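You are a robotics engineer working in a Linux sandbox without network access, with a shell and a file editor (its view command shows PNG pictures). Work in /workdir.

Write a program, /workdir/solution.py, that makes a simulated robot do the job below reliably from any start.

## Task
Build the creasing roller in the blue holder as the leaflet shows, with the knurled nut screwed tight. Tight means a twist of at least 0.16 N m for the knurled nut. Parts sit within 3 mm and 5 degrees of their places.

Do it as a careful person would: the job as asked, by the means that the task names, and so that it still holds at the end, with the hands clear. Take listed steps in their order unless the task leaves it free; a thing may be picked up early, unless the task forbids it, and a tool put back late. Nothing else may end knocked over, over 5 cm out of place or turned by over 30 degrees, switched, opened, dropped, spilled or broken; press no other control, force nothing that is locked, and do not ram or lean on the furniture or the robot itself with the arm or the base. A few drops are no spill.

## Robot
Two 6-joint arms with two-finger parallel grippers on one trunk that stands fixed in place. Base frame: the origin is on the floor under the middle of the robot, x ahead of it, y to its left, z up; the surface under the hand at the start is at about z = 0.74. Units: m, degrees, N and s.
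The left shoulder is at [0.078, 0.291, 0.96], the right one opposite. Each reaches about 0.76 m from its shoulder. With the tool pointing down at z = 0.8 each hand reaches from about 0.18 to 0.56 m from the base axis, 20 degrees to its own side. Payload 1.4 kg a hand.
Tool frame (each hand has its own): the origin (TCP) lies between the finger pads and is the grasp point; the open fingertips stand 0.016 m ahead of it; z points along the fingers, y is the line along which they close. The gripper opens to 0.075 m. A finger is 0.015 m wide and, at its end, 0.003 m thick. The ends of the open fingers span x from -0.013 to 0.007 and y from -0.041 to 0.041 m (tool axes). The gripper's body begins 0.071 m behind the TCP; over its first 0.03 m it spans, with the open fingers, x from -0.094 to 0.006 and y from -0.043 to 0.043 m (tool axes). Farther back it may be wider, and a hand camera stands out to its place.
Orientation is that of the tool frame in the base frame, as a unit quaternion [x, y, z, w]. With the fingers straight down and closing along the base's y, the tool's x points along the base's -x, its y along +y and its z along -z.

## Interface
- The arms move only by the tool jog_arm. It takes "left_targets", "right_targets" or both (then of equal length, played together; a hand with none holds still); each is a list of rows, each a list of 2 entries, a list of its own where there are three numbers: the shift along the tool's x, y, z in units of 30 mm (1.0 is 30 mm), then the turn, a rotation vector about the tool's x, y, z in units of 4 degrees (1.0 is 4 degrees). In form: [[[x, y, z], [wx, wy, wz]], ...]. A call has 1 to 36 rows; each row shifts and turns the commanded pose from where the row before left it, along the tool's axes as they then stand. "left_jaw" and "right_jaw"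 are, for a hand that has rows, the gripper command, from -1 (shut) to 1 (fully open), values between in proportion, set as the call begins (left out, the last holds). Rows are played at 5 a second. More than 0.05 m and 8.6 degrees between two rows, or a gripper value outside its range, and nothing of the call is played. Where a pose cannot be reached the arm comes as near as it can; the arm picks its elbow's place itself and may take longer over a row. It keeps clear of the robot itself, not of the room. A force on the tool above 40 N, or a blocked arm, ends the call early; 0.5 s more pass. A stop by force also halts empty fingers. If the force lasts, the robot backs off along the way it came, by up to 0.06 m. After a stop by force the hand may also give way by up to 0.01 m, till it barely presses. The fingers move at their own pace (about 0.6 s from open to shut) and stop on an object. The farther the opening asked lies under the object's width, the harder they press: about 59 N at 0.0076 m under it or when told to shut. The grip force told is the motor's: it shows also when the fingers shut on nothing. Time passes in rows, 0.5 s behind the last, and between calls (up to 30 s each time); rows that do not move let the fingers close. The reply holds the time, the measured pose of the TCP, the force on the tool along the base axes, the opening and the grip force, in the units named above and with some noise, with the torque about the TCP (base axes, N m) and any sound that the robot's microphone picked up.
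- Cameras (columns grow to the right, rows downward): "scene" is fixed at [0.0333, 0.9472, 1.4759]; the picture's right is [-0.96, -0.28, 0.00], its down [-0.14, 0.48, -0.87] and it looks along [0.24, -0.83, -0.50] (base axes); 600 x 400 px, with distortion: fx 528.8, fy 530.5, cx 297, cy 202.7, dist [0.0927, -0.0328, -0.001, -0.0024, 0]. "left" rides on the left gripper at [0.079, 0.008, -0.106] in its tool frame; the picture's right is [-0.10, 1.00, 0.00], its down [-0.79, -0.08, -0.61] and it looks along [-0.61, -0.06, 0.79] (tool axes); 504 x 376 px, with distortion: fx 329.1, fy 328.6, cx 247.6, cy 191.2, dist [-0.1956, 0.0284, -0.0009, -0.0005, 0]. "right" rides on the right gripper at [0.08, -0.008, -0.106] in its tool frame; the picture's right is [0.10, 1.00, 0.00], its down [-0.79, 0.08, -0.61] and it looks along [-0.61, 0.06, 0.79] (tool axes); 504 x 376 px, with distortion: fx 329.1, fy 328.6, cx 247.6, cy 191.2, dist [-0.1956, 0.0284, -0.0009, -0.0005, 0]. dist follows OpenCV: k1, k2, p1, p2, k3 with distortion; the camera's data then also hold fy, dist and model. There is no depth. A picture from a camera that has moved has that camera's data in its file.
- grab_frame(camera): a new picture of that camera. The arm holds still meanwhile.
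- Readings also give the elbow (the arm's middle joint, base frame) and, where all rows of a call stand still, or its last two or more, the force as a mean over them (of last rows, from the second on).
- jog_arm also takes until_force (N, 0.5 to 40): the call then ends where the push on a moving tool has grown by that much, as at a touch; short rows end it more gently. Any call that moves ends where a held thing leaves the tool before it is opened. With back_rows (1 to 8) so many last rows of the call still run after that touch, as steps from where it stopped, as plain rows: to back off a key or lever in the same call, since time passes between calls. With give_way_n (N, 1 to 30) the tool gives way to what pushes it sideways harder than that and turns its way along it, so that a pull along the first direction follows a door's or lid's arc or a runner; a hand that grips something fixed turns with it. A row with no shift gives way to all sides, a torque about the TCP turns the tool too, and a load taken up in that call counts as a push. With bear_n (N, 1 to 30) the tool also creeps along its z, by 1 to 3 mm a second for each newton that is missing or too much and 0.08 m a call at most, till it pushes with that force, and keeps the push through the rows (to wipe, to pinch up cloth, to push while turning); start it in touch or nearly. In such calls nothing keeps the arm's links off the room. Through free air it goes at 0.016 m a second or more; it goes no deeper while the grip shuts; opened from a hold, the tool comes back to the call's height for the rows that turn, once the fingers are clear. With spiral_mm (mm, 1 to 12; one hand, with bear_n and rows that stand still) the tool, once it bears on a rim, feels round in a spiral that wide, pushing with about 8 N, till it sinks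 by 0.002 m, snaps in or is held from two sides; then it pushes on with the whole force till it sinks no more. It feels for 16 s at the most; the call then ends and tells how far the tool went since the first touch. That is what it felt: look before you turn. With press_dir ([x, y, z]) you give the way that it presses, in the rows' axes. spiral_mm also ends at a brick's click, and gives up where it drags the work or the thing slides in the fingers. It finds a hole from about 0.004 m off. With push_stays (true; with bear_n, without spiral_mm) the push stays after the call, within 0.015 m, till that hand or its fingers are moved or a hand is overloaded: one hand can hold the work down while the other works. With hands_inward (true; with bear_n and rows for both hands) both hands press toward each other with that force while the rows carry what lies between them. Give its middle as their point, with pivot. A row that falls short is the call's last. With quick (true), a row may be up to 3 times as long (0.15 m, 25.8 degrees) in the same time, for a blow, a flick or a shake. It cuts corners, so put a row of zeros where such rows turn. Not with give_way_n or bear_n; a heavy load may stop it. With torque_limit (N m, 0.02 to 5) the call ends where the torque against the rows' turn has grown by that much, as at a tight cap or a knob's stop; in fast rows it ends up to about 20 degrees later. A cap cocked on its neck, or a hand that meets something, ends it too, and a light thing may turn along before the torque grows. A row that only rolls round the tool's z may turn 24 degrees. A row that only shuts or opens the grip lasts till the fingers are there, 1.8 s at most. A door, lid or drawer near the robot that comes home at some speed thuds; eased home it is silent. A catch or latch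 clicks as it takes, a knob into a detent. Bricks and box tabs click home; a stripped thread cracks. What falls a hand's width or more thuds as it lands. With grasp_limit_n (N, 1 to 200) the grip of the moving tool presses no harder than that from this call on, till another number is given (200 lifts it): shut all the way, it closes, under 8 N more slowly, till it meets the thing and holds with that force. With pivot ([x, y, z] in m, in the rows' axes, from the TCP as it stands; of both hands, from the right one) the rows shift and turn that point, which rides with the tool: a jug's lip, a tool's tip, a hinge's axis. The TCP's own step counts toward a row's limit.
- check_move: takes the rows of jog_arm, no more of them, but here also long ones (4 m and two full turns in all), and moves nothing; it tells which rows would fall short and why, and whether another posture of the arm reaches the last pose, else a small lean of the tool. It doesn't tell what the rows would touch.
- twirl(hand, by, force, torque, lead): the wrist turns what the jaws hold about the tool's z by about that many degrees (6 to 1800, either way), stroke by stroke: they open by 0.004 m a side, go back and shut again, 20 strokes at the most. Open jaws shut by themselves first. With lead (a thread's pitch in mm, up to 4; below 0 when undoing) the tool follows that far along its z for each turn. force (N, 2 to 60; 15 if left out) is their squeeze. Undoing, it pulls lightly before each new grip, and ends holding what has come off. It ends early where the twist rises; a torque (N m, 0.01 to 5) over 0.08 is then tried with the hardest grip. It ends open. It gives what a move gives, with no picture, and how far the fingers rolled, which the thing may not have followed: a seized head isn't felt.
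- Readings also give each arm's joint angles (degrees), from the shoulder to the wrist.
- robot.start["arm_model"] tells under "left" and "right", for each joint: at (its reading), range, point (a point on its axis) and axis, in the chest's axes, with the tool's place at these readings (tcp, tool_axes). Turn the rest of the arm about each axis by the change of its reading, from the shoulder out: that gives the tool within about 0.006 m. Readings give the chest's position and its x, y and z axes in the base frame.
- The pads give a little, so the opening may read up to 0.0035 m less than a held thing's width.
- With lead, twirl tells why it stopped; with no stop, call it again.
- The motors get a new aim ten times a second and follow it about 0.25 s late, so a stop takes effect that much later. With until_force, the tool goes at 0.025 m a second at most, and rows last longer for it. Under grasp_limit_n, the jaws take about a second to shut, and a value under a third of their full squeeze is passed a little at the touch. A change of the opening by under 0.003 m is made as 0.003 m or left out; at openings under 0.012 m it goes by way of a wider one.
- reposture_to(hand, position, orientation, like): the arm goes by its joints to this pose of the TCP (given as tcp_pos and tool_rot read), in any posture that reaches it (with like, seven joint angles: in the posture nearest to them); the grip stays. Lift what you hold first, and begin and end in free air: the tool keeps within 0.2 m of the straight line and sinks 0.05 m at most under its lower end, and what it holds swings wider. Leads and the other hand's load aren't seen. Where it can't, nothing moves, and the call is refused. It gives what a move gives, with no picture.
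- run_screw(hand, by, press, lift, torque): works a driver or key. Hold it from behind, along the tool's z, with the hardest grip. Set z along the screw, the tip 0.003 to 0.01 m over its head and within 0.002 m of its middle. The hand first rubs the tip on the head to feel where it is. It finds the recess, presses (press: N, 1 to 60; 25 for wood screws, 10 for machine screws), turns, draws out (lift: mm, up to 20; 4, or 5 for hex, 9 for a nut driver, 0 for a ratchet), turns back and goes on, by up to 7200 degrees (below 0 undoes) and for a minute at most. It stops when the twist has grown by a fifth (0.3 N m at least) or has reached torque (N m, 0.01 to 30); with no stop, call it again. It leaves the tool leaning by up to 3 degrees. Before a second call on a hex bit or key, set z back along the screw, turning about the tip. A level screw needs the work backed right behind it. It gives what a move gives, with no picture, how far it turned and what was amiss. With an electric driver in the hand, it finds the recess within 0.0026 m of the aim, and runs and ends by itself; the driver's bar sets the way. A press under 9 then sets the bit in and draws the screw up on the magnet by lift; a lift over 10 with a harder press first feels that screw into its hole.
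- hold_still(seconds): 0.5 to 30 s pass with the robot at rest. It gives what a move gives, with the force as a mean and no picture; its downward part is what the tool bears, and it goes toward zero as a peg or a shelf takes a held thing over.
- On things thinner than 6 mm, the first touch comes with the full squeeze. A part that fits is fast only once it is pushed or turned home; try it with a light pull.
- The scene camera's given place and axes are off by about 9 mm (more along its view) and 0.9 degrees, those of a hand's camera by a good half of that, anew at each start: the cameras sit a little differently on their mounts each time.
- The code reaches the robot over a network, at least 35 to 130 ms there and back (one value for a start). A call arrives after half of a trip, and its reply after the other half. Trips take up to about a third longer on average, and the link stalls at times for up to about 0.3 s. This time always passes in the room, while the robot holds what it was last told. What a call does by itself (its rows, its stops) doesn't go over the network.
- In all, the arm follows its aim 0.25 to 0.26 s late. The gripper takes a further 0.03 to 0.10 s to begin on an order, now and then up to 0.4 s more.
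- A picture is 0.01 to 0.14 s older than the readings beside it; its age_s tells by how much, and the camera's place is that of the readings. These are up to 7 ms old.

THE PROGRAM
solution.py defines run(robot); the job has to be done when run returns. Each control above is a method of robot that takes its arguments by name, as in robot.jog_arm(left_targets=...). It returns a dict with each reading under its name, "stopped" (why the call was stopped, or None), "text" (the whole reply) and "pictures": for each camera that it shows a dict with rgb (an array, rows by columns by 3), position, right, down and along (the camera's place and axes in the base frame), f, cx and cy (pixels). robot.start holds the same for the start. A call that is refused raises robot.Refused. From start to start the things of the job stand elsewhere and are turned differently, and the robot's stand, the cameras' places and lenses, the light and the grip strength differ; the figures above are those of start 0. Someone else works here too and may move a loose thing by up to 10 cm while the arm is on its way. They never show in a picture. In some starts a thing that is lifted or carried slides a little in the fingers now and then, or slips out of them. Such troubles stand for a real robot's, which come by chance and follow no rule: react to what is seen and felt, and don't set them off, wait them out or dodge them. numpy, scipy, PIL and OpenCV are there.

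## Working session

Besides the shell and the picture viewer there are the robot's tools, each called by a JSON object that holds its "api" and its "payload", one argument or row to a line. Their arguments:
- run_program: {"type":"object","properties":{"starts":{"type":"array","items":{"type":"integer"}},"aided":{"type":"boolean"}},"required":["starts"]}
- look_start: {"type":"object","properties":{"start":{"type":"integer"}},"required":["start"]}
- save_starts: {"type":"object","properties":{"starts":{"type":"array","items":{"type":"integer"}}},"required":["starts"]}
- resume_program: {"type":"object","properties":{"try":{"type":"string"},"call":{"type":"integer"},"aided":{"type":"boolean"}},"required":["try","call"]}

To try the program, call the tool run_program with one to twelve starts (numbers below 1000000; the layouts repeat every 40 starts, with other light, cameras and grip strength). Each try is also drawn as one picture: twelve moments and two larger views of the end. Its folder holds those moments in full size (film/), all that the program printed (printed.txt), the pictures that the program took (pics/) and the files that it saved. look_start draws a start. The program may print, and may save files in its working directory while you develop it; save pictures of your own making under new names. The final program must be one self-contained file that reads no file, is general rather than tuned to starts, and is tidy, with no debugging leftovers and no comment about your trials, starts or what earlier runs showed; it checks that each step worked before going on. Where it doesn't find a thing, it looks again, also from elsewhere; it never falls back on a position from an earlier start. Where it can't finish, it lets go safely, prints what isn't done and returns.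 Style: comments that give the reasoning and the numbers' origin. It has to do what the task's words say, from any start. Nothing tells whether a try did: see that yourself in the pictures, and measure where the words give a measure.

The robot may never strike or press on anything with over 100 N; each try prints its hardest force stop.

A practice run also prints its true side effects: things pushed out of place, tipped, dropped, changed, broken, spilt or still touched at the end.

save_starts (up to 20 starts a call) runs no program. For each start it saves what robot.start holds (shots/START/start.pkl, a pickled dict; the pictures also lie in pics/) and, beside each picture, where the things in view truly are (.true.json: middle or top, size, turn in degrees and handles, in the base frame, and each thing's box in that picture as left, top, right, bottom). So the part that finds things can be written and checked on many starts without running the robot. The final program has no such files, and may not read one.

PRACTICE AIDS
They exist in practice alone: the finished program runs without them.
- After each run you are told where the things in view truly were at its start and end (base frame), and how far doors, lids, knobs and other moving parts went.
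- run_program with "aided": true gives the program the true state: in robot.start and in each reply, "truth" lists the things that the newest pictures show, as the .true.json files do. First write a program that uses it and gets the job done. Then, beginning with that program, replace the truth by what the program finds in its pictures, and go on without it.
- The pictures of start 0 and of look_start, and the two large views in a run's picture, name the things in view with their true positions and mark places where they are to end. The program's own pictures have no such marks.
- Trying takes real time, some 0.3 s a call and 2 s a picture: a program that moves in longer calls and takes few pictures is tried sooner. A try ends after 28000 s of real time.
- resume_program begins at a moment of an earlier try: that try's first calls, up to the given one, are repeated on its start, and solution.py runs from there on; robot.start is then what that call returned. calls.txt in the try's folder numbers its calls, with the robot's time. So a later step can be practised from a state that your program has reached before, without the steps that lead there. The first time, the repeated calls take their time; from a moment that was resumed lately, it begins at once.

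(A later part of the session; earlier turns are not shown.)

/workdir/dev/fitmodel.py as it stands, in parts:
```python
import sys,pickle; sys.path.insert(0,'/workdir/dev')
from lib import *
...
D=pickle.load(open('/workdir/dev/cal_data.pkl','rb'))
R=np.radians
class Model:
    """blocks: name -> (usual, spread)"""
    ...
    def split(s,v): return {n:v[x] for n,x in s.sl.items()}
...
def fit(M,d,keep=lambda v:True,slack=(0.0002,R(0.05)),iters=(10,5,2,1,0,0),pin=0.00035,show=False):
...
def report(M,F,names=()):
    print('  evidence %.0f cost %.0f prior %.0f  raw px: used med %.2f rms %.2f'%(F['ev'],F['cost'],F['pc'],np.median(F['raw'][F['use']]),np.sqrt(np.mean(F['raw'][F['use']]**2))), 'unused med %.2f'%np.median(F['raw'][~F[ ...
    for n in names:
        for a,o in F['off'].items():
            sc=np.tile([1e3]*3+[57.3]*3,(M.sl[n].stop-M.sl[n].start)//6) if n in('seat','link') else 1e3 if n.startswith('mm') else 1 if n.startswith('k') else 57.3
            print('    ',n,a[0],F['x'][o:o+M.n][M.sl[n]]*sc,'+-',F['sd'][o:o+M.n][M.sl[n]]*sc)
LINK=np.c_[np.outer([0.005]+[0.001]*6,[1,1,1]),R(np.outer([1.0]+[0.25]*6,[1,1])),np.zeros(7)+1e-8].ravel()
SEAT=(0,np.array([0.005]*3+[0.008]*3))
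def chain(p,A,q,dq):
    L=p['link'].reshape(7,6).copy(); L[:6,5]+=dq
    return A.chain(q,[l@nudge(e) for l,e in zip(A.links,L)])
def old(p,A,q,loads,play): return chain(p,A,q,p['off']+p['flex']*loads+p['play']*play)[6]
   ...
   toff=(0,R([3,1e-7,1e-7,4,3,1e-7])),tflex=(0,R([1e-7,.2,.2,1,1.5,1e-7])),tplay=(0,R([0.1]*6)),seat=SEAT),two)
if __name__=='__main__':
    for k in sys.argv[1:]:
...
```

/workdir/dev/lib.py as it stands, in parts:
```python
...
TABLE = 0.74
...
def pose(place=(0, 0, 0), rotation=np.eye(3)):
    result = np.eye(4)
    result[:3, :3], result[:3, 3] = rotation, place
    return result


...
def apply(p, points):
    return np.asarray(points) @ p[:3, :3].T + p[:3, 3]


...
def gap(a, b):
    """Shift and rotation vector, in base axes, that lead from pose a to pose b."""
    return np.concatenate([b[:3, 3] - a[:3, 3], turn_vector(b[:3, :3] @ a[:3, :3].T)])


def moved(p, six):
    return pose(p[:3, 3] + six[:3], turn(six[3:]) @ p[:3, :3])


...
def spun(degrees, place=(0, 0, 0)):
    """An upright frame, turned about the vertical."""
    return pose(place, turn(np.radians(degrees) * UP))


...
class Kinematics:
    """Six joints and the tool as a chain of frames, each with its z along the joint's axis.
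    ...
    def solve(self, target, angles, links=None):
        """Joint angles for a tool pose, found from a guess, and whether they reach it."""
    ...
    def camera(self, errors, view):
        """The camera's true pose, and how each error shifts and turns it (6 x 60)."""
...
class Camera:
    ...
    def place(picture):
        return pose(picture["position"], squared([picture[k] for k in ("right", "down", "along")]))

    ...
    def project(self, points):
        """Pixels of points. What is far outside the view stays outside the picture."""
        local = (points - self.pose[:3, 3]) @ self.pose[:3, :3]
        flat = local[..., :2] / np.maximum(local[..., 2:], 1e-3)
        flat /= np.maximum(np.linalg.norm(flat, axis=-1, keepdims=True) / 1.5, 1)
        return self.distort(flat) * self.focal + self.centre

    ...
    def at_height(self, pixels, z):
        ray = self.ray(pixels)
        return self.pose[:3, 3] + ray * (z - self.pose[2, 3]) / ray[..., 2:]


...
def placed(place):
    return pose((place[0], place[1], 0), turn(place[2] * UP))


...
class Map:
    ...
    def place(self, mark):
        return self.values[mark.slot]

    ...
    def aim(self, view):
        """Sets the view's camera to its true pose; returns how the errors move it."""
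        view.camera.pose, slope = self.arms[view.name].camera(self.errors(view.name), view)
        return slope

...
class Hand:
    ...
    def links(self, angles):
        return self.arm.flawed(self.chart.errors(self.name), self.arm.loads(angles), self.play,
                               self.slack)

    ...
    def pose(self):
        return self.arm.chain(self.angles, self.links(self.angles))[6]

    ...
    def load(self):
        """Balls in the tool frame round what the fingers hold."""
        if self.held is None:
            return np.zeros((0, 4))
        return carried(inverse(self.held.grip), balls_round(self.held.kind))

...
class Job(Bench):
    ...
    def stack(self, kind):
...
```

{"api": "run_program", "payload": {
  "starts": [102,103,104,106,109,111,113,115],
  "aided": true
}}

```text
start 102: the program ran to its end; ended at 153 s after 89 calls; force stops 0; side effects: none; picture: runs/028_start102/film.png
truly, at the start (base frame, m): steel spindle middle [0.495, 0.221, 0.824], turned -66.0 degrees; feed wheel middle [0.392, 0.26, 0.749], turned -176.0 degrees; short spacer middle [0.332, -0.136, 0.748], turned 85.0 degrees; creasing wheel middle [0.391, -0.232, 0.747], turned 61.0 degrees; long spacer middle [0.283, 0.156, 0.756], turned 167.0 degrees; creasing wheel middle [0.329, 0.065, 0.747], turned 45.0 degrees; steel collar middle [0.514, 0.086, 0.746], turned -2.0 degrees; knurled nut middle [0.477, -0.028, 0.747], turned 46.0 degrees; spindle block middle [0.495, 0.221, 0.755], turned -66.0 degrees; gusset envelope right flap middle [0.399, 0.431, 0.741], turned to -0.0 degrees (shut 90.0, open 0.0); gusset envelope right gusset middle [0.399, 0.46, 0.741], turned to -0.0 degrees (shut 90.0, open 0.0); gusset envelope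 bottom gusset middle [0.331, 0.55, 0.741], turned to 0.0 degrees (shut 90.0, open 0.0); gusset envelope bottom flap middle [0.283, 0.55, 0.741], turned to 0.0 degrees (shut 90.0, open 0.0); gusset envelope middle [0.399, 0.55, 0.741], turned -90.0 degrees; gusset envelope top gusset middle [0.469, 0.55, 0.741], turned to 0.0 degrees (shut 90.0, open 0.0); leaflet middle [0.703, -0.064, 0.873], turned -94.0 degrees
truly, at the end (base frame, m): steel spindle middle [0.495, 0.221, 0.824], turned -66.0 degrees; feed wheel middle [0.392, 0.26, 0.749], turned -176.0 degrees; short spacer middle [0.332, -0.136, 0.748], turned 85.0 degrees; creasing wheel middle [0.391, -0.232, 0.747], turned 61.0 degrees; long spacer middle [0.283, 0.156, 0.756], turned 167.0 degrees; creasing wheel middle [0.329, 0.065, 0.747], turned 45.0 degrees; steel collar middle [0.514, 0.086, 0.746], turned -2.0 degrees; knurled nut middle [0.477, -0.028, 0.747], turned 46.0 degrees; spindle block middle [0.495, 0.221, 0.755], turned -66.0 degrees; leaflet middle [0.703, -0.064, 0.873], turned -94.0 degrees
truly, parts that move: gusset envelope right flap turns from 90 (shut) to 0 (open) degrees: -0 at the start, -0 to -0 on the way, -0 at the end; gusset envelope right gusset turns from 90 (shut) to 0 (open) degrees: -0 at the start, -0 to -0 on the way, -0 at the end; gusset envelope bottom gusset turns from 90 (shut) to 0 (open) degrees: 0 at the start, 0 to 0 on the way, 0 at the end; gusset envelope bottom flap turns from 90 (shut) to 0 (open) degrees: 0 at the start, 0 to 0 on the way, 0 at the end; gusset envelope top gusset turns from 90 (shut) to 0 (open) degrees: 0 at the start, 0 to 0 on the way, 0 at the end; gusset envelope top flap turns from 90 (shut) to 0 (open) degrees: 0 at the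 start, 0 to 0 on the way, 0 at the end; gusset envelope tab turns from 90 (shut) to 0 (open) degrees: 0 at the start, 0 to 0 on the way, 0 at the end; gusset envelope left gusset turns from 90 (shut) to 0 (open) degrees: -0 at the start, -0 to -0 on the way, -0 at the end

start 103: the program ran to its end; ended at 147 s after 89 calls; force stops 0; side effects: none; picture: runs/028_start103/film.png
truly, at the start (base frame, m): steel spindle middle [0.469, 0.129, 0.824], turned -61.0 degrees; feed wheel middle [0.568, 0.073, 0.749], turned 46.0 degrees; short spacer middle [0.362, 0.026, 0.748], turned -136.0 degrees; creasing wheel middle [0.552, -0.327, 0.747], turned 146.0 degrees; long spacer middle [0.596, -0.036, 0.756], turned 80.0 degrees; creasing wheel middle [0.431, 0.008, 0.747], turned -128.0 degrees; steel collar middle [0.325, -0.254, 0.746], turned -11.0 degrees; knurled nut middle [0.545, -0.237, 0.747], turned 108.0 degrees; spindle block middle [0.469, 0.129, 0.755], turned -61.0 degrees; gusset envelope right flap middle [0.449, 0.331, 0.741], turned to -0.0 degrees (shut 90.0, open 0.0); gusset envelope right gusset middle [0.449, 0.36, 0.741], turned to -0.0 degrees (shut 90.0, open 0.0); gusset envelope bottom flap middle [0.333, 0.45, 0.741], turned to 0.0 degrees (shut 90.0, open 0.0); gusset envelope bottom gusset middle [0.381, 0.45, 0.741], turned to 0.0 degrees (shut 90.0, open 0.0); gusset envelope middle [0.449, 0.45, 0.741], turned -90.0 degrees; gusset envelope top gusset middle [0.519, 0.45, 0.741], turned to 0.0 degrees (shut 90.0, open 0.0)
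truly, at the end (base frame, m): steel spindle middle [0.469, 0.129, 0.824], turned -61.0 degrees; feed wheel middle [0.568, 0.073, 0.749], turned 46.0 degrees; short spacer middle [0.362, 0.026, 0.748], turned -136.0 degrees; creasing wheel middle [0.552, -0.327, 0.747], turned 146.0 degrees; long spacer middle [0.596, -0.036, 0.756], turned 80.0 degrees; creasing wheel middle [0.431, 0.008, 0.747], turned -128.0 degrees; steel collar middle [0.325, -0.254, 0.746], turned -11.0 degrees; knurled nut middle [0.545, -0.237, 0.747], turned 108.0 degrees; spindle block middle [0.469, 0.129, 0.755], turned -61.0 degrees; leaflet middle [0.781, -0.112, 0.873], turned -92.0 degrees; gusset envelope right flap middle [0.449, 0.331, 0.741], turned to -0.0 degrees (shut 90.0, open 0.0); gusset envelope right gusset middle [0.449, 0.36, 0.741], turned to -0.0 degrees (shut 90.0, open 0.0)
truly, parts that move: gusset envelope right flap turns from 90 (shut) to 0 (open) degrees: -0 at the start, -0 to -0 on the way, -0 at the end; gusset envelope right gusset turns from 90 (shut) to 0 (open) degrees: -0 at the start, -0 to -0 on the way, -0 at the end; gusset envelope bottom flap turns from 90 (shut) to 0 (open) degrees: 0 at the start, 0 to 0 on the way, 0 at the end; gusset envelope bottom gusset turns from 90 (shut) to 0 (open) degrees: 0 at the start, 0 to 0 on the way, 0 at the end; gusset envelope top gusset turns from 90 (shut) to 0 (open) degrees: 0 at the start, 0 to 0 on the way, 0 at the end; gusset envelope top flap turns from 90 (shut) to 0 (open) degrees: 0 at the start, 0 to 0 on the way, 0 at the end; gusset envelope left gusset turns from 90 (shut) to 0 (open) degrees: -0 at the start, -0 to -0 on the way, -0 at the end; gusset envelope left flap turns from 90 (shut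) to 0 (open) degrees: -0 at the start, -0 to -0 on the way, -0 at the end

start 104: the program ran to its end; ended at 149 s after 89 calls; force stops 0; side effects: none; picture: runs/028_start104/film.png
truly, at the start (base frame, m): steel spindle middle [0.375, 0.154, 0.824], turned -76.0 degrees; feed wheel middle [0.306, 0.271, 0.749], turned 73.0 degrees; short spacer middle [0.328, 0.062, 0.748], turned -101.0 degrees; creasing wheel middle [0.213, -0.119, 0.747], turned 53.0 degrees; long spacer middle [0.379, -0.097, 0.756], turned -84.0 degrees; creasing wheel middle [0.394, -0.194, 0.747], turned 129.0 degrees; steel collar middle [0.443, -0.096, 0.746], turned -121.0 degrees; knurled nut middle [0.265, 0.157, 0.747], turned 84.0 degrees; spindle block middle [0.375, 0.154, 0.755], turned -76.0 degrees; gusset envelope right flap middle [0.349, 0.381, 0.741], turned to -0.0 degrees (shut 90.0, open 0.0); gusset envelope right gusset middle [0.349, 0.41, 0.741], turned to -0.0 degrees (shut 90.0, open 0.0); leaflet middle [0.655, -0.05, 0.873], turned -83.0 degrees; gusset envelope bottom gusset middle [0.281, 0.5, 0.741], turned to 0.0 degrees (shut 90.0, open 0.0); gusset envelope middle [0.349, 0.5, 0.741], turned -90.0 degrees; gusset envelope bottom flap middle [0.233, 0.5, 0.741], turned to 0.0 degrees (shut 90.0, open 0.0)
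truly, at the end (base frame, m): short spacer middle [0.328, 0.062, 0.748], turned -101.0 degrees; creasing wheel middle [0.213, -0.119, 0.747], turned 53.0 degrees; long spacer middle [0.379, -0.097, 0.756], turned -84.0 degrees; creasing wheel middle [0.394, -0.194, 0.747], turned 129.0 degrees; steel collar middle [0.443, -0.096, 0.746], turned -121.0 degrees; knurled nut middle [0.265, 0.157, 0.747], turned 84.0 degrees; leaflet middle [0.655, -0.05, 0.873], turned -83.0 degrees; spindle block middle [0.375, 0.154, 0.755], turned -76.0 degrees
truly, parts that move: gusset envelope right flap turns from 90 (shut) to 0 (open) degrees: -0 at the start, -0 to -0 on the way, -0 at the end; gusset envelope right gusset turns from 90 (shut) to 0 (open) degrees: -0 at the start, -0 to -0 on the way, -0 at the end; gusset envelope bottom gusset turns from 90 (shut) to 0 (open) degrees: 0 at the start, 0 to 0 on the way, 0 at the end; gusset envelope bottom flap turns from 90 (shut) to 0 (open) degrees: 0 at the start, 0 to 0 on the way, 0 at the end; gusset envelope top gusset turns from 90 (shut) to 0 (open) degrees: 0 at the start, 0 to 0 on the way, 0 at the end; gusset envelope top flap turns from 90 (shut) to 0 (open) degrees: 0 at the start, 0 to 0 on the way, 0 at the end; gusset envelope tab turns from 90 (shut) to 0 (open) degrees: 0 at the start, 0 to 0 on the way, 0 at the end; gusset envelope left gusset turns from 90 (shut) to 0 (open) degrees: -0 at the start, -0 to -0 on the way, -0 at the end

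start 106: the program ran to its end; ended at 147 s after 89 calls; force stops 0; side effects: none; picture: runs/028_start106/film.png
truly, at the start (base frame, m): steel spindle middle [0.419, 0.2, 0.824], turned -88.0 degrees; feed wheel middle [0.47, -0.036, 0.749], turned 5.0 degrees; short spacer middle [0.273, 0.071, 0.748], turned -94.0 degrees; creasing wheel middle [0.464, 0.073, 0.747], turned 165.0 degrees; long spacer middle [0.499, 0.166, 0.756], turned -40.0 degrees; creasing wheel middle [0.31, -0.135, 0.747], turned 142.0 degrees; steel collar middle [0.27, -0.046, 0.746], turned 99.0 degrees; knurled nut middle [0.506, -0.261, 0.747], turned -100.0 degrees; spindle block middle [0.419, 0.2, 0.755], turned -88.0 degrees; gusset envelope right flap middle [0.349, 0.381, 0.741], turned to -0.0 degrees (shut 90.0, open 0.0); gusset envelope right gusset middle [0.349, 0.41, 0.741], turned to -0.0 degrees (shut 90.0, open 0.0); gusset envelope bottom gusset middle [0.281, 0.5, 0.741], turned to 0.0 degrees (shut 90.0, open 0.0); gusset envelope middle [0.349, 0.5, 0.741], turned -90.0 degrees; gusset envelope bottom flap middle [0.233, 0.5, 0.741], turned to 0.0 degrees (shut 90.0, open 0.0); gusset envelope top gusset middle [0.419, 0.5, 0.741], turned to 0.0 degrees (shut 90.0, open 0.0); gusset envelope top flap middle [0.454, 0.5, 0.741], turned to 0.0 degrees (shut 90.0, open 0.0)
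truly, at the end (base frame, m): steel spindle middle [0.419, 0.2, 0.824], turned -88.0 degrees; feed wheel middle [0.47, -0.036, 0.749], turned 5.0 degrees; short spacer middle [0.273, 0.071, 0.748], turned -94.0 degrees; creasing wheel middle [0.464, 0.073, 0.747], turned 165.0 degrees; long spacer middle [0.499, 0.166, 0.756], turned -40.0 degrees; creasing wheel middle [0.31, -0.135, 0.747], turned 142.0 degrees; steel collar middle [0.27, -0.046, 0.746], turned 99.0 degrees; knurled nut middle [0.506, -0.261, 0.747], turned -100.0 degrees; spindle block middle [0.419, 0.2, 0.755], turned -88.0 degrees; leaflet middle [0.667, -0.123, 0.873], turned -92.0 degrees; gusset envelope right flap middle [0.349, 0.381, 0.741], turned to -0.0 degrees (shut 90.0, open 0.0)
truly, parts that move: gusset envelope right flap turns from 90 (shut) to 0 (open) degrees: -0 at the start, -0 to -0 on the way, -0 at the end; gusset envelope right gusset turns from 90 (shut) to 0 (open) degrees: -0 at the start, -0 to -0 on the way, -0 at the end; gusset envelope bottom gusset turns from 90 (shut) to 0 (open) degrees: 0 at the start, 0 to 0 on the way, 0 at the end; gusset envelope bottom flap turns from 90 (shut) to 0 (open) degrees: 0 at the start, 0 to 0 on the way, 0 at the end; gusset envelope top gusset turns from 90 (shut) to 0 (open) degrees: 0 at the start, 0 to 0 on the way, 0 at the end; gusset envelope top flap turns from 90 (shut) to 0 (open) degrees: 0 at the start, 0 to 0 on the way, 0 at the end; gusset envelope tab turns from 90 (shut) to 0 (open) degrees: 0 at the start, 0 to 0 on the way, 0 at the end; gusset envelope left gusset turns from 90 (shut) to 0 (open) degrees: -0 at the start, -0 to -0 on the way, -0 at the end

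start 109: the program ran to its end; ended at 150 s after 89 calls; force stops 0; side effects: none; picture: runs/028_start109/film.png
truly, at the start (base frame, m): steel spindle middle [0.363, 0.181, 0.824], turned -61.0 degrees; feed wheel middle [0.379, 0.292, 0.749], turned 164.0 degrees; short spacer middle [0.393, -0.208, 0.748], turned -117.0 degrees; creasing wheel middle [0.233, 0.221, 0.747], turned -3.0 degrees; long spacer middle [0.509, 0.172, 0.756], turned -62.0 degrees; creasing wheel middle [0.499, -0.135, 0.747], turned -59.0 degrees; steel collar middle [0.273, -0.041, 0.746], turned 40.0 degrees; knurled nut middle [0.23, -0.203, 0.747], turned 25.0 degrees; spindle block middle [0.363, 0.181, 0.755], turned -61.0 degrees; gusset envelope right flap middle [0.349, 0.381, 0.741], turned to -0.0 degrees (shut 90.0, open 0.0); gusset envelope right gusset middle [0.349, 0.41, 0.741], turned to -0.0 degrees (shut 90.0, open 0.0); leaflet middle [0.668, 0.003, 0.873], turned -91.0 degrees; gusset envelope bottom gusset middle [0.281, 0.5, 0.741], turned to 0.0 degrees (shut 90.0, open 0.0); gusset envelope middle [0.349, 0.5, 0.741], turned -90.0 degrees; gusset envelope bottom flap middle [0.233, 0.5, 0.741], turned to 0.0 degrees (shut 90.0, open 0.0)
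truly, at the end (base frame, m): steel spindle middle [0.363, 0.181, 0.824], turned -61.0 degrees; feed wheel middle [0.379, 0.292, 0.749], turned 164.0 degrees; short spacer middle [0.393, -0.208, 0.748], turned -117.0 degrees; creasing wheel middle [0.233, 0.221, 0.747], turned -3.0 degrees; long spacer middle [0.509, 0.172, 0.756], turned -62.0 degrees; creasing wheel middle [0.499, -0.135, 0.747], turned -59.0 degrees; steel collar middle [0.273, -0.041, 0.746], turned 40.0 degrees; knurled nut middle [0.23, -0.203, 0.747], turned 25.0 degrees; leaflet middle [0.668, 0.003, 0.873], turned -91.0 degrees; spindle block middle [0.363, 0.181, 0.755], turned -61.0 degrees
truly, parts that move: gusset envelope right flap turns from 90 (shut) to 0 (open) degrees: -0 at the start, -0 to -0 on the way, -0 at the end; gusset envelope right gusset turns from 90 (shut) to 0 (open) degrees: -0 at the start, -0 to -0 on the way, -0 at the end; gusset envelope bottom gusset turns from 90 (shut) to 0 (open) degrees: 0 at the start, 0 to 0 on the way, 0 at the end; gusset envelope bottom flap turns from 90 (shut) to 0 (open) degrees: 0 at the start, 0 to 0 on the way, 0 at the end; gusset envelope top gusset turns from 90 (shut) to 0 (open) degrees: 0 at the start, 0 to 0 on the way, 0 at the end; gusset envelope top flap turns from 90 (shut) to 0 (open) degrees: 0 at the start, 0 to 0 on the way, 0 at the end; gusset envelope tab turns from 90 (shut) to 0 (open) degrees: 0 at the start, 0 to 0 on the way, 0 at the end; gusset envelope left gusset turns from 90 (shut) to 0 (open) degrees: -0 at the start, -0 to -0 on the way, -0 at the end

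start 111: the program ran to its end; ended at 149 s after 89 calls; force stops 0; side effects: none; picture: runs/028_start111/film.png
truly, at the start (base frame, m): steel spindle middle [0.366, 0.185, 0.824], turned -108.0 degrees; feed wheel middle [0.304, 0.057, 0.749], turned 34.0 degrees; short spacer middle [0.408, -0.176, 0.748], turned -176.0 degrees; creasing wheel middle [0.386, 0.091, 0.747], turned 174.0 degrees; long spacer middle [0.554, -0.026, 0.756], turned 38.0 degrees; creasing wheel middle [0.569, -0.229, 0.747], turned -75.0 degrees; steel collar middle [0.513, -0.327, 0.746], turned -75.0 degrees; knurled nut middle [0.351, -0.049, 0.747], turned -150.0 degrees; spindle block middle [0.366, 0.185, 0.755], turned -108.0 degrees; gusset envelope right flap middle [0.399, 0.381, 0.741], turned to -0.0 degrees (shut 90.0, open 0.0); gusset envelope right gusset middle [0.399, 0.41, 0.741], turned to -0.0 degrees (shut 90.0, open 0.0)
truly, at the end (base frame, m): steel spindle middle [0.366, 0.185, 0.824], turned -108.0 degrees; feed wheel middle [0.304, 0.057, 0.749], turned 34.0 degrees; short spacer middle [0.408, -0.176, 0.748], turned -176.0 degrees; creasing wheel middle [0.386, 0.091, 0.747], turned 174.0 degrees; long spacer middle [0.554, -0.026, 0.756], turned 38.0 degrees; creasing wheel middle [0.569, -0.229, 0.747], turned -75.0 degrees; steel collar middle [0.513, -0.327, 0.746], turned -75.0 degrees; knurled nut middle [0.351, -0.049, 0.747], turned -150.0 degrees; spindle block middle [0.366, 0.185, 0.755], turned -108.0 degrees; leaflet middle [0.765, 0.035, 0.873], turned -94.0 degrees
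truly, parts that move: gusset envelope right flap turns from 90 (shut) to 0 (open) degrees: -0 at the start, -0 to -0 on the way, -0 at the end; gusset envelope right gusset turns from 90 (shut) to 0 (open) degrees: -0 at the start, -0 to -0 on the way, -0 at the end; gusset envelope top gusset turns from 90 (shut) to 0 (open) degrees: 0 at the start, 0 to 0 on the way, 0 at the end; gusset envelope bottom flap turns from 90 (shut) to 0 (open) degrees: 0 at the start, 0 to 0 on the way, 0 at the end; gusset envelope bottom gusset turns from 90 (shut) to 0 (open) degrees: 0 at the start, 0 to 0 on the way, 0 at the end; gusset envelope top flap turns from 90 (shut) to 0 (open) degrees: 0 at the start, 0 to 0 on the way, 0 at the end; gusset envelope tab turns from 90 (shut) to 0 (open) degrees: 0 at the start, 0 to 0 on the way, 0 at the end; gusset envelope left gusset turns from 90 (shut) to 0 (open) degrees: -0 at the start, -0 to -0 on the way, -0 at the end

start 113: the program ran to its end; ended at 155 s after 89 calls; force stops 0; side effects: none; picture: runs/028_start113/film.png
truly, at the start (base frame, m): steel spindle middle [0.446, 0.202, 0.824], turned -95.0 degrees; feed wheel middle [0.476, 0.095, 0.749], turned -69.0 degrees; short spacer middle [0.226, -0.064, 0.748], turned 40.0 degrees; creasing wheel middle [0.306, 0.08, 0.747], turned -7.0 degrees; long spacer middle [0.405, -0.051, 0.756], turned -159.0 degrees; creasing wheel middle [0.46, -0.234, 0.747], turned 4.0 degrees; steel collar middle [0.309, -0.009, 0.746], turned 39.0 degrees; knurled nut middle [0.561, 0.242, 0.747], turned 96.0 degrees; spindle block middle [0.446, 0.202, 0.755], turned -95.0 degrees; gusset envelope right flap middle [0.349, 0.431, 0.741], turned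 to -0.0 degrees (shut 90.0, open 0.0); gusset envelope right gusset middle [0.349, 0.46, 0.741], turned to -0.0 degrees (shut 90.0, open 0.0)
truly, at the end (base frame, m): steel spindle middle [0.446, 0.202, 0.824], turned -95.0 degrees; feed wheel middle [0.476, 0.095, 0.749], turned -69.0 degrees; short spacer middle [0.226, -0.064, 0.748], turned 40.0 degrees; creasing wheel middle [0.306, 0.08, 0.747], turned -7.0 degrees; long spacer middle [0.405, -0.051, 0.756], turned -159.0 degrees; creasing wheel middle [0.46, -0.234, 0.747], turned 4.0 degrees; steel collar middle [0.309, -0.009, 0.746], turned 39.0 degrees; knurled nut middle [0.561, 0.242, 0.747], turned 96.0 degrees; leaflet middle [0.698, -0.013, 0.873], turned -83.0 degrees; spindle block middle [0.446, 0.202, 0.755], turned -95.0 degrees
truly, parts that move: gusset envelope right flap turns from 90 (shut) to 0 (open) degrees: -0 at the start, -0 to -0 on the way, -0 at the end; gusset envelope right gusset turns from 90 (shut) to 0 (open) degrees: -0 at the start, -0 to -0 on the way, -0 at the end; gusset envelope bottom gusset turns from 90 (shut) to 0 (open) degrees: 0 at the start, 0 to 0 on the way, 0 at the end; gusset envelope bottom flap turns from 90 (shut) to 0 (open) degrees: 0 at the start, 0 to 0 on the way, 0 at the end; gusset envelope top flap turns from 90 (shut) to 0 (open) degrees: 0 at the start, 0 to 0 on the way, 0 at the end; gusset envelope top gusset turns from 90 (shut) to 0 (open) degrees: 0 at the start, 0 to 0 on the way, 0 at the end; gusset envelope tab turns from 90 (shut) to 0 (open) degrees: 0 at the start, 0 to 0 on the way, 0 at the end

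start 115: the program ran to its end; ended at 153 s after 89 calls; force stops 0; side effects: none; picture: runs/028_start115/film.png
truly, at the start (base frame, m): steel spindle middle [0.421, 0.101, 0.824], turned -63.0 degrees; feed wheel middle [0.521, -0.042, 0.749], turned 120.0 degrees; short spacer middle [0.433, -0.2, 0.748], turned -157.0 degrees; creasing wheel middle [0.346, -0.07, 0.747], turned -76.0 degrees; long spacer middle [0.381, -0.172, 0.756], turned -170.0 degrees; creasing wheel middle [0.624, -0.353, 0.747], turned -49.0 degrees; steel collar middle [0.51, -0.189, 0.746], turned -30.0 degrees; knurled nut middle [0.598, -0.121, 0.747], turned 133.0 degrees; spindle block middle [0.421, 0.101, 0.755], turned -63.0 degrees; gusset envelope right flap middle [0.399, 0.281, 0.741], turned to -0.0 degrees (shut 90.0, open 0.0); gusset envelope right gusset middle [0.399, 0.31, 0.741], turned to -0.0 degrees (shut 90.0, open 0.0); gusset envelope bottom flap middle [0.283, 0.4, 0.741], turned to 0.0 degrees (shut 90.0, open 0.0); gusset envelope bottom gusset middle [0.331, 0.4, 0.741], turned to 0.0 degrees (shut 90.0, open 0.0); leaflet middle [0.759, -0.085, 0.873], turned -85.0 degrees; gusset envelope middle [0.399, 0.4, 0.741], turned -90.0 degrees
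truly, at the end (base frame, m): steel spindle middle [0.421, 0.101, 0.824], turned -63.0 degrees; feed wheel middle [0.521, -0.042, 0.749], turned 120.0 degrees; short spacer middle [0.433, -0.2, 0.748], turned -157.0 degrees; creasing wheel middle [0.346, -0.07, 0.747], turned -76.0 degrees; long spacer middle [0.381, -0.172, 0.756], turned -170.0 degrees; creasing wheel middle [0.624, -0.353, 0.747], turned -49.0 degrees; steel collar middle [0.51, -0.189, 0.746], turned -30.0 degrees; knurled nut middle [0.598, -0.121, 0.747], turned 133.0 degrees; spindle block middle [0.421, 0.101, 0.755], turned -63.0 degrees; leaflet middle [0.759, -0.085, 0.873], turned -85.0 degrees; gusset envelope right flap middle [0.399, 0.281, 0.741], turned to -0.0 degrees (shut 90.0, open 0.0); gusset envelope right gusset middle [0.399, 0.31, 0.741], turned to -0.0 degrees (shut 90.0, open 0.0)
truly, parts that move: gusset envelope right flap turns from 90 (shut) to 0 (open) degrees: -0 at the start, -0 to -0 on the way, -0 at the end; gusset envelope right gusset turns from 90 (shut) to 0 (open) degrees: -0 at the start, -0 to -0 on the way, -0 at the end; gusset envelope bottom flap turns from 90 (shut) to 0 (open) degrees: 0 at the start, 0 to 0 on the way, 0 at the end; gusset envelope bottom gusset turns from 90 (shut) to 0 (open) degrees: 0 at the start, 0 to 0 on the way, 0 at the end; gusset envelope top gusset turns from 90 (shut) to 0 (open) degrees: 0 at the start, 0 to 0 on the way, 0 at the end; gusset envelope top flap turns from 90 (shut) to 0 (open) degrees: 0 at the start, 0 to 0 on the way, 0 at the end; gusset envelope tab turns from 90 (shut) to 0 (open) degrees: 0 at the start, 0 to 0 on the way, 0 at the end; gusset envelope left gusset turns from 90 (shut) to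 0 (open) degrees: -0 at the start, -0 to -0 on the way, -0 at the end
```

```bash
cd /tmp; cat > /workdir/dev/mk_data2.py <<'E'
import sys,glob; sys.path.insert(0,'/workdir/dev')
import lib; from lib import *
import pickle
LAY=pickle.load(open('/workdir/dev/layouts.pkl','rb')); D=pickle.load(open('/workdir/dev/cal_data.pkl','rb'))
for f in sorted(glob.glob('/workdir/runs/028_*/out.pkl')):
    start,items,J=pickle.load(open(f,'rb')); C=J.chart; n=int(f.split('start')[1].split('/')[0]); data=[]; fs=[]
    allt=[t for _,_,g in items for t in g['truth'] or []]
    for v,ss,g in items:
        C.aim(v); obs=[]
        for s in ss:
            p=v.camera.at_height(s.middle,TABLE+s.kind.height)[:2]
            if s.kind.name=='holder': c=[(tuple(LAY[n%40]['holder']),0)]
            else: c=[(tuple(t['centre'][:2]),t['yaw']) for t in (g.get('truth') or []) if t['name']==s.kind.name]
            if not c: continue
            b=min(c,key=lambda c:np.linalg.norm(p-c[0]))
            if np.linalg.norm(p-b[0])<0.045:
                pts=s.points; y0=0
                if isinstance(s.kind,Box):
                    y0=np.radians((b[1]+45)%90-45)
                    best=min(range(4),key=lambda k:np.abs(v.camera.project(apply(placed((*p,y0)),apply(spun(90*k),pts)))-s.pixels).mean())
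                    pts=apply(spun(90*best),pts)
                obs.append(((s.kind.name,b[0],round(y0,3)),pts,s.pixels,s.normals,s.sigma))
        if obs: data.append((v.name,v.angles,v.play,v.camera,obs,g.get('force')))
    D[str(n)]=dict(start=start,data=[d[:5] for d in data],force=[d[5] for d in data],tips={n:[np.median(t,0) for t in C.tips[n]] for n in C.tips})
    print(n,len(data),LAY[n%40]['holder'],C.place(J.holder),[len(t) for k in C.tips for t in C.tips[k]])
pickle.dump(D,open('/workdir/dev/cal_data.pkl','wb'))
E
python3 /workdir/dev/mk_data2.py; cat > f3.py <<'E'
import sys; sys.path.insert(0,'/workdir/dev')
from fitmodel import *
L2=LINK.copy(); L2[:3]=0.03
M=Model(dict(link=(0,L2),off=(0,R([.8,.8,.8,3,3,3])),flex=(R([0,0.04,0.03,0.35,1.25,0]),R([0.05,0.05,0.05,0.15,0.3,0.15])),play=(R([-0.11,-0.02,-0.01,0,-0.04,-0.02]),R([0.06]+[0.03]*5)),seat=SEAT),old)
for k in sys.argv[1:]:
    keep=lambda v: v[1][2]>R(55)
    F=fit(M,D[k],keep); print(k,end=''); report(M,F)
    for a,o in F['off'].items():
        A=F['arms'][a]; v=F['x'][o:o+M.n]; p=M.split(v)
        print('   ',a[0],'off',np.degrees(p['off']).round(1),'base',(A.links[0][:3,:3]@v[:3]*1e3).round(1),'rot',(A.links[0][:3,:3]@v[3:6]*57.3).round(1)[:2],' '.join('%d:%.1f/%.0f'%(np.degrees(d[1][2]),r,np.linalg.norm(f)) for d,r,f in zip(F['data'],F['raw'],D[k]['force']) if f is not None and d[0]==a))
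    pickle.dump(F,open('F_%s.pkl'%k,'wb'))
E
(python3 f3.py 102 103 104 106 > o1.txt &  python3 f3.py 109 111 113 115 > o2.txt; wait); cat o1.txt o2.txt
```

```text
102 25 [0.42383405 0.04855151] [ 0.43641795  0.0476154  -0.00688721] [5, 4, 5, 6]
103 30 [ 0.48377759 -0.02823589] [ 0.49132046 -0.04169826  0.0134413 ] [4, 7, 5, 5]
104 21 [0.36683923 0.01451608] [ 0.38613849 -0.00541549 -0.01959773] [3, 6, 5, 4]
106 32 [ 0.37978233 -0.00084708] [ 0.39342059 -0.00593877 -0.01395194] [5, 5, 5, 4]
109 28 [ 0.39055565 -0.01381204] [0.3853738  0.00273725 0.01698026] [5, 6, 5, 4]
111 27 [0.44885174 0.00628961] [ 0.43743241 -0.00859615 -0.02282108] [7, 5, 6, 4]
113 32 [0.37702235 0.03689543] [0.39018477 0.05715414 0.01855284] [5, 5, 4, 5]
115 22 [ 0.44359034 -0.07373811] [ 0.43679099 -0.09567808  0.01162463] [6, 4, 5, 7]
102  evidence 685 cost 339 prior 185  raw px: used med 0.15 rms 0.19 unused med 0.26
    l off [-0.   0.4 -0.2 -1.5 -0.   6.6] base [-5.5  5.1  2.8] rot [ 0.  -0.8] 84:0.1/1 69:0.0/2
    r off [-0.6 -0.4 -0.3  2.4 -2.1  0.6] base [ 8.5 -4.4 -2.4] rot [-0.3 -0.2] 85:0.2/1 70:0.1/2 58:0.1/1 49:0.2/2 43:0.4/3 36:0.3/3 32:0.2/2 25:0.3/3 24:0.4/2
103  evidence 989 cost 641 prior 452  raw px: used med 0.15 rms 0.17 unused med 0.51
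    l off [-0.1 -0.   0.2  0.1 -0.3 -0.6] base [ 3.2  0.5 -0.1] rot [ 0.3 -0.8] 84:0.1/2 70:0.2/2 57:0.1/1 49:0.5/2 43:0.4/2 37:0.4/2 31:0.6/1 26:0.5/2 22:0.4/1
    r off [-0.5 -0.3 -0.1 -2.  -2.4  5.3] base [-8.4 -5.5  3.1] rot [-0.1 -0.1] 84:0.2/1 70:0.1/2 57:0.3/2 50:0.2/2 42:0.3/2 39:0.6/2 30:1.1/1 28:1.3/1 21:2.8/4
104  evidence 1092 cost 754 prior 577  raw px: used med 0.21 rms 0.21 unused med 0.40
    l off [ 0.2  0.   0.1 -2.8  0.2  2.3] base [-12.3   2.7   2.5] rot [ 0.3 -0.7] 84:0.2/1 70:0.1/1 58:0.2/2 51:0.3/2 43:0.5/2
    r off [ 0.3 -0.3 -0.2  3.1  0.8  4. ] base [14.3 -3.  -3.6] rot [-0.1 -0.6] 84:0.2/2 70:0.2/2 57:0.4/2
106  evidence 599 cost 251 prior 69  raw px: used med 0.14 rms 0.18 unused med 0.54
    l off [ 0.3 -0.1 -0.1 -3.6  0.7  0.2] base [-16.1   0.3   2.7] rot [ 0.5 -0.5] 84:0.1/1 70:0.1/2 58:0.4/2 48:0.6/2 44:0.5/2 35:1.2/2 31:1.4/3 30:1.7/1 18:3.1/4
    r off [-0.1 -0.2  0.2  0.2 -0.4 -5. ] base [ 3.9  3.4 -2.4] rot [-0.3 -1.1] 84:0.1/2 70:0.1/2 57:0.1/1 50:0.4/2 43:0.2/2 37:0.4/3 30:0.2/1 29:0.3/1 20:0.6/2
109  evidence 703 cost 359 prior 206  raw px: used med 0.19 rms 0.25 unused med 0.39
    l off [-0.2  0.1 -0.3  3.  -1.  -0.1] base [11.2  1.7 -1.6] rot [ 0.4 -1. ] 85:0.1/1 70:0.2/2 59:0.1/1 49:0.5/2 41:0.1/2
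    r off [-0.4  0.1 -0.2 -1.9 -1.4 -3.1] base [-6.9  3.  -1.3] rot [-0.2 -0.9] 84:0.6/2 68:0.3/2 59:0.2/2 50:0.6/2 44:0.4/2 37:0.3/2 30:0.6/1 23:0.4/2 19:0.2/3
111  evidence 684 cost 343 prior 198  raw px: used med 0.18 rms 0.19 unused med 0.91
    l off [ 0.1  0.1 -0.4 -3.2  0.4  3.1] base [-15.    2.7   0.7] rot [-0.1 -0.8] 85:0.3/1 70:0.2/3 57:0.1/2 50:0.5/2 42:0.4/2 36:0.7/1 33:1.1/1 20:4.4/4 19:2.1/1
    r off [-0.  -0.3 -0.5  3.7  0.  -2.1] base [14.1  0.1 -5. ] rot [-0.2 -0.5] 84:0.2/1 69:0.2/1 58:0.2/2 49:0.3/3 41:1.1/1
113  evidence 798 cost 449 prior 268  raw px: used med 0.21 rms 0.24 unused med 0.58
    l off [ 0.2  0.  -0.4  1.6  0.5  1.5] base [ 5.9  1.7 -1.9] rot [ 0.  -0.7] 85:0.2/1 70:0.2/1 58:0.1/2 49:0.5/3 41:0.5/1 38:0.7/2 30:0.7/1 27:0.1/2 26:0.1/2
    r off [-0.6 -0.  -0.3 -3.2 -3.   0.4] base [-14.   -4.4  -1.3] rot [-0.4 -0.9] 84:0.3/1 70:0.2/2 57:0.3/2 49:0.3/1 40:0.4/1 37:0.7/1 31:1.2/3 26:3.1/1 19:2.6/0
115  evidence 1215 cost 863 prior 678  raw px: used med 0.15 rms 0.19 unused med 0.63
    l off [ 0.3  0.5  0.   1.2  1.6 -1.9] base [ 6.4 -1.1  1.4] rot [-0.1 -1. ] 84:0.2/2 70:0.3/1 57:0.1/1 50:0.5/3 42:0.6/2 37:0.6/2 32:0.8/2 30:0.7/1 18:3.4/0
    r off [ 0.   0.1 -0.3 -0.5  0.4 -1.4] base [-2.5  0.6 -0.1] rot [ 0.1 -0.7] 84:0.1/1
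```

```bash
cd /tmp; python3 - <<'E'
import pickle,sys,numpy as np
sys.path.insert(0,'/workdir/dev'); from lib import *
D=pickle.load(open('/workdir/dev/cal_data.pkl','rb'))
H={'1':(.487,0),'10':(.487,-.05),'20':(.487,-.05),'102':(.437,.05),'103':(.487,-.05),'104':(.387,0),'106':(.387,0),'109':(.387,0),'111':(.437,0),'113':(.387,.05),'115':(.437,-.1),'7':None}
for k,d in D.items():
    for v in d['data']:
        for i,o in enumerate(v[4]):
            if o[0][0]=='holder':
                h=H[k] or (round((o[0][1][0]-.037)/.05)*.05+.037,round(o[0][1][1]/.05)*.05); v[4][i]=(('holder',h,0),)+o[1:]
pickle.dump(D,open('/workdir/dev/cal_data.pkl','wb'))
E
cat > f4.py <<'E'
import sys; sys.path.insert(0,'/workdir/dev')
from fitmodel import *
L3=LINK.copy(); L3[:3]=0.002
for i in range(1,7): L3[6*i:6*i+3]=1e-8; L3[6*i+3:6*i+5]=1e-8
def jac(A,q):
    F=A.chain(q); ax=F[:6,:3,2]; return np.hstack([np.cross(ax,F[6,:3,3]-F[:6,:3,3]),ax]).T,F[6]
def step(A,q,c,lam,w,n):
    W=np.repeat([1,w],3); T=None
    for i in range(n):
        J,P=jac(A,q)
        if T is None: T=moved(P,np.r_[c,0,0,0]); e=np.r_[c,0,0,0]
        else: e=gap(P,T)
        J=J*W[:,None]; q=q+J.T@np.linalg.solve(J@J.T+lam**2*np.eye(6),e*W)
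    return q
def make(kind,n):
    def fn(p,A,q,loads,play):
        c=p['mmc']; lam,w=p['k']
        if kind=='shift': return pose(c)@old(p,A,q,loads,play)
        if kind=='fwd': m=step(A,q,c,lam,w,n)
        else:
            m=q.copy()
            for _ in range(4):
                f0=step(A,m,-c,lam,w,n)
                # secant on the pitch joints only is enough
                Jm=np.stack([(step(A,m+1e-5*u,-c,lam,w,n)-f0)/1e-5 for u in np.eye(6)],1) if _==0 else Jm
                m=m+np.linalg.solve(Jm,q-f0)
        return old(p,A,m,loads,play)
    return Model(dict(link=(0,L3),mmc=(0,np.full(3,0.03)),k=([0.03,0.5],np.array([0.02,0.2]) if kind!='shift' else np.zeros(2)+1e-8),off=(0,R([.8,.8,.8,3,3,3])),flex=(R([0,0.04,0.03,0.35,1.25,0]),R([1e-7,0.05,0.05,0.15,0.3,1e-7])),play=(R([-0.11,-0.02,-0.01,0,-0.04,-0.02]),R([0.06]+[1e-7]*5)),seat=SEAT),fn)
if __name__=='__main__':
  for k in sys.argv[1].split(','):
    for kind,n in [(a[:-1],int(a[-1])) for a in sys.argv[2:]]:
        M=make(kind,n); F=fit(M,D[k],iters=(20,10,5,2,1,1,0,0)); print(k,kind,n,end=''); report(M,F)
        for a,o in F['off'].items():
            p=M.split(F['x'][o:o+M.n]); low=sorted([(np.degrees(d[1][2]),r) for d,r in zip(F['data'],F['raw']) if d[0]==a and d[1][2]<R(52)])
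            print('   ',a[0],'off',np.degrees(p['off']).round(1),'c',(p['mmc']*1e3).round(1),'k',p['k'].round(3).tolist(),' '.join('%d:%.1f'%x for x in low),flush=True)
E
(timeout 550 python3 f4.py 20 shift0 fwd1 fwd2 > o1.txt &  timeout 550 python3 f4.py 106,111 shift0 fwd1 fwd2 > o2.txt; wait); cat o1.txt o2.txt
```

```text
20 shift 0  evidence 3259 cost 2885 prior 210  raw px: used med 0.33 rms 2.43 
    l off [ 0.   0.4  0.4 -2.2 -0.2 -1.7] c [-5.6 -0.1  3.6] k [0.03, 0.5] 34:0.6 41:0.4 45:0.3 49:0.2 49:0.2 51:0.3
    r off [ 0.6  3.7 -1.7  5.8  0.2  0.4] c [25.2 -7.2  2.9] k [0.03, 0.5] 33:10.9 35:4.1 35:11.8 36:5.1 38:1.0 43:2.8 43:1.3 46:1.2 48:0.7 50:6.3 50:0.6 51:0.4
20 fwd 1  evidence 1718 cost 1324 prior 52  raw px: used med 0.30 rms 0.74 
    l off [ 0.   0.3  0.8 -2.4 -0.3 -1.6] c [-1.  -1.7  5.3] k [0.04, 0.31] 34:0.7 41:0.4 45:0.3 49:0.2 49:0.1 51:0.2
    r off [ 0.8  1.2 -0.3  6.9  0.4  0.4] c [33.2 -8.1 -5.8] k [0.005, 0.47] 33:0.7 35:0.6 35:5.2 36:0.7 38:1.1 43:0.5 43:0.8 46:0.9 48:0.5 50:0.4 50:0.4 51:0.3
20 fwd 2  evidence 1882 cost 1485 prior 64  raw px: used med 0.33 rms 0.83 
    l off [ 0.   0.3  0.6 -2.3 -0.3 -1.7] c [-1.7 -1.7  5.1] k [0.045, 0.228] 34:0.7 41:0.4 45:0.3 49:0.2 49:0.1 51:0.2
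    r off [0.7 2.  0.  6.2 0.4 0.3] c [30.3 -5.2 -1.7] k [0.02, 0.708] 33:0.5 35:0.6 35:5.4 36:0.9 38:2.5 43:0.8 43:0.7 46:0.7 48:0.4 50:1.4 50:0.3 51:0.5
106 shift 0  evidence 642 cost 326 prior 24  raw px: used med 0.35 rms 0.42 
    l off [ 0.3 -0.3 -0.7 -2.8  0.7  0.1] c [-15.7   1.3  -1.2] k [0.03, 0.5] 18:1.2 30:0.4 31:0.5 35:0.4 44:0.4 48:0.8
    r off [-0.1 -0.2 -0.   0.4 -0.4 -5.1] c [ 3.1  2.5 -4.2] k [0.03, 0.5] 20:0.4 29:0.2 30:0.2 37:0.4 43:0.1 50:0.3
106 fwd 1  evidence 665 cost 345 prior 68  raw px: used med 0.26 rms 0.35 
    l off [ 0.4 -0.6  0.7 -4.1  0.8  0.2] c [-5.4 -6.5 10.8] k [0.025, 0.68] 18:0.8 30:0.4 31:0.4 35:0.3 44:0.3 48:0.8
    r off [-0.1 -0.3  0.4 -0.1 -0.4 -5.1] c [ 3.7  2.9 -1.5] k [0.029, 0.42] 20:0.1 29:0.1 30:0.2 37:0.3 43:0.2 50:0.2
106 fwd 2  evidence 747 cost 431 prior 35  raw px: used med 0.29 rms 0.99 
    l off [ 0.4 -0.1  0.1 -3.9  0.8  0.2] c [-14.    0.8   4.8] k [0.026, 0.475] 18:4.4 30:2.2 31:1.6 35:1.2 44:0.5 48:0.9
    r off [-0.1 -0.4  0.3  0.1 -0.4 -5.1] c [ 3.3  2.7 -2.8] k [0.031, 0.456] 20:0.1 29:0.1 30:0.2 37:0.3 43:0.2 50:0.2
111 shift 0  evidence 662 cost 355 prior 44  raw px: used med 0.31 rms 0.56 
    l off [ 0.1  0.4 -1.4 -2.   0.2  3. ] c [-15.9   3.4  -4.3] k [0.03, 0.5] 19:0.2 20:2.1 33:0.3 36:0.6 42:0.7 50:0.4
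    r off [-0.  -0.6 -0.7  3.9  0.1 -2.1] c [14.   1.  -6.5] k [0.03, 0.5] 41:0.7 49:0.5
111 fwd 1  evidence 673 cost 356 prior 116  raw px: used med 0.25 rms 0.42 
    l off [ 0.1 -0.  -0.3 -3.2  0.4  3. ] c [-2.4 -6.3  7. ] k [0.004, 0.618] 19:1.2 20:0.9 33:0.0 36:0.2 42:0.3 50:0.2
    r off [-0.  -0.3 -0.4  3.5  0.1 -2.1] c [14.5  0.2 -4.3] k [0.03, 0.293] 41:0.6 49:0.5
111 fwd 2  evidence 666 cost 353 prior 114  raw px: used med 0.26 rms 0.42 
    l off [ 0.1  0.1 -0.2 -3.4  0.4  3. ] c [-1.5 -6.9  8.3] k [0.03, 0.855] 19:0.7 20:1.3 33:0.0 36:0.1 42:0.2 50:0.2
    r off [-0.  -0.6 -0.4  3.6  0.1 -2.1] c [14.5  0.8 -5.5] k [0.027, 0.447] 41:0.7 49:0.5
```

```bash
cd /tmp; python3 - <<'E'
import pickle,numpy as np,sys
sys.path.insert(0,'/workdir/dev'); from lib import *
np.set_printoptions(precision=1,suppress=True,linewidth=170)
for run,s in (('028_start102','right'),('028_start104','right'),('028_start111','right'),('028_start109','left'),('028_start111','left')):
    L=pickle.load(open(f'/workdir/runs/{run}/log.pkl','rb')); A=Kinematics(L[0][2],s); print(run,s)
    for i,(n,k,r) in enumerate(L):
        if i>30 and n=='grab_frame' and k['camera']==s:
            r=L[i-1][2]; q=np.radians(r[s+'_joint angles'])[A.joints]
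            if q[2]<0.9: print('  ',np.degrees(q),(A.chain(q)[6][:3,3]-r[s+'_tcp_pos'])*1e3,r[s+'_wrist_force'],r['stopped'],'reach' in L[i-2][2]['text'])
E
```

```text
028_start102 right
   [44.6 44.6 49.9 52.7 92.3  0. ] [ 0.2 -0.3  0. ] [-1.2, -2.1, -0.2] None False
   [44.5 48.1 43.9 55.1 92.3 -0.1] [0.1 0.  0.7] [-1.6, -2.0, -0.3] None False
   [44.5 51.8 36.9 58.6 92.5  0.1] [ 0.2 -0.3  0.1] [-1.9, -1.5, -0.7] None False
   [44.5 54.2 32.8 60.2 92.4  0.1] [-0.2  0.2  0.1] [-0.4, -1.5, -0.8] None False
   [44.4 58.2 24.9 64.5 92.2  0.1] [ 0.  -0.5 -0.1] [-2.0, -1.7, -0.8] None False
   [44.4 58.4 24.6 64.3 92.2  0. ] [ 0.3 -0.4 -0. ] [-1.0, -1.0, -0.7] None False
028_start104 right
   [43.3 44.2 50.9 51.2 89.2 -3.1] [ 0.2 -0.1 -0.1] [-1.3, -1.8, -0.6] None False
   [43.2 48.9 42.5 55.3 89.1 -3.1] [ 0.  -0.2 -0.3] [-2.1, -1.9, -0.5] None False
   [43.2 50.6 39.4 56.3 89.1 -3.2] [-0.   0.4  0.7] [-2.1, -0.7, -0.9] None False
   [43.1 54.1 32.9 59.3 89.1 -3.3] [-0.   0.3 -0.3] [-0.7, -1.5, 0.5] None False
   [43.  55.5 30.5 60.5 88.6 -3.6] [-0.1  0.3 -0. ] [1.1, 0.3, -0.2] None False
   [43.1 57.9 26.3 62.8 88.9 -3.6] [ 0.1 -0.1  0.2] [3.2, 2.5, 1.1] None False
028_start111 right
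   [39.2 44.5 50.2 51.8 89.4  2.8] [-0.  -0.5  0.3] [-2.0, -1.6, -0.7] None False
   [39.2 49.  42.  55.5 89.7  2.7] [ 0.5 -0.4  0. ] [-0.9, -1.1, 0.2] None False
   [39.1 51.3 37.9 57.2 89.6  2.7] [-0.  -0.1 -0. ] [-2.3, -2.0, -0.3] None False
   [39.2 52.9 35.  58.5 89.7  2.7] [-0.   0.1 -0.1] [-2.2, -0.7, -1.3] None False
   [39.1 56.5 28.  61.6 89.3  2.8] [ 0.1 -0.5  0. ] [-2.3, -1.9, -0.2] None False
   [39.  57.9 25.4 63.4 89.2  2.8] [ 0.1 -0.3  0.2] [-3.9, -2.2, -1.9] None False
028_start109 left
   [43.5 44.8 49.3 52.7 90.1  0.4] [-0.1  0.3 -0.1] [-0.8, 1.2, -1.6] None False
   [43.5 49.2 41.3 56.2 90.1  0.4] [-0.3 -0.1  0.5] [-1.4, 1.3, -0.6] None False
   [43.4 52.9 34.4 59.3 90.1  0.4] [0.1 0.2 0. ] [-1.1, 0.6, -0.4] None False
   [43.4 55.  30.9 60.8 90.1  0.3] [-0.3  0.2 -0.3] [-1.8, 0.9, -1.0] None False
   [43.4 55.5 30.2 60.6 90.3  0.3] [ 0.   0.  -0.3] [-0.7, 1.4, -0.7] None False
   [43.4 59.9 21.9 64.9 90.2  0.3] [-0.5 -0.  -0. ] [-1.7, 2.0, -1.0] None False
028_start111 left
   [37.4 45.2 50.3 57.5 89.1 -3.4] [0.3 0.  0.2] [-1.3, 1.4, 0.2] None False
   [37.6 49.7 42.1 61.2 89.1 -3.3] [ 0.  -0.7 -0.1] [-0.9, 2.0, -0.4] None False
   [37.6 52.9 36.  64.1 89.1 -3.3] [ 0.1 -0.4 -0.3] [0.8, -0.1, -0.1] None False
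   [37.7 54.9 32.6 65.6 89.2 -3.3] [ 0.  -0.7  0.3] [0.1, 0.1, 0.5] None False
   [37.7 62.7 19.8 72.5 89.2 -3.2] [ 0.2 -0.3  0.6] [2.8, -2.6, 0.1] None False
   [37.7 61.4 17.8 73.1 89.2 -3.2] [ 0.4  0.4 -0.3] [1.2, -0.4, -0.2] None False
```

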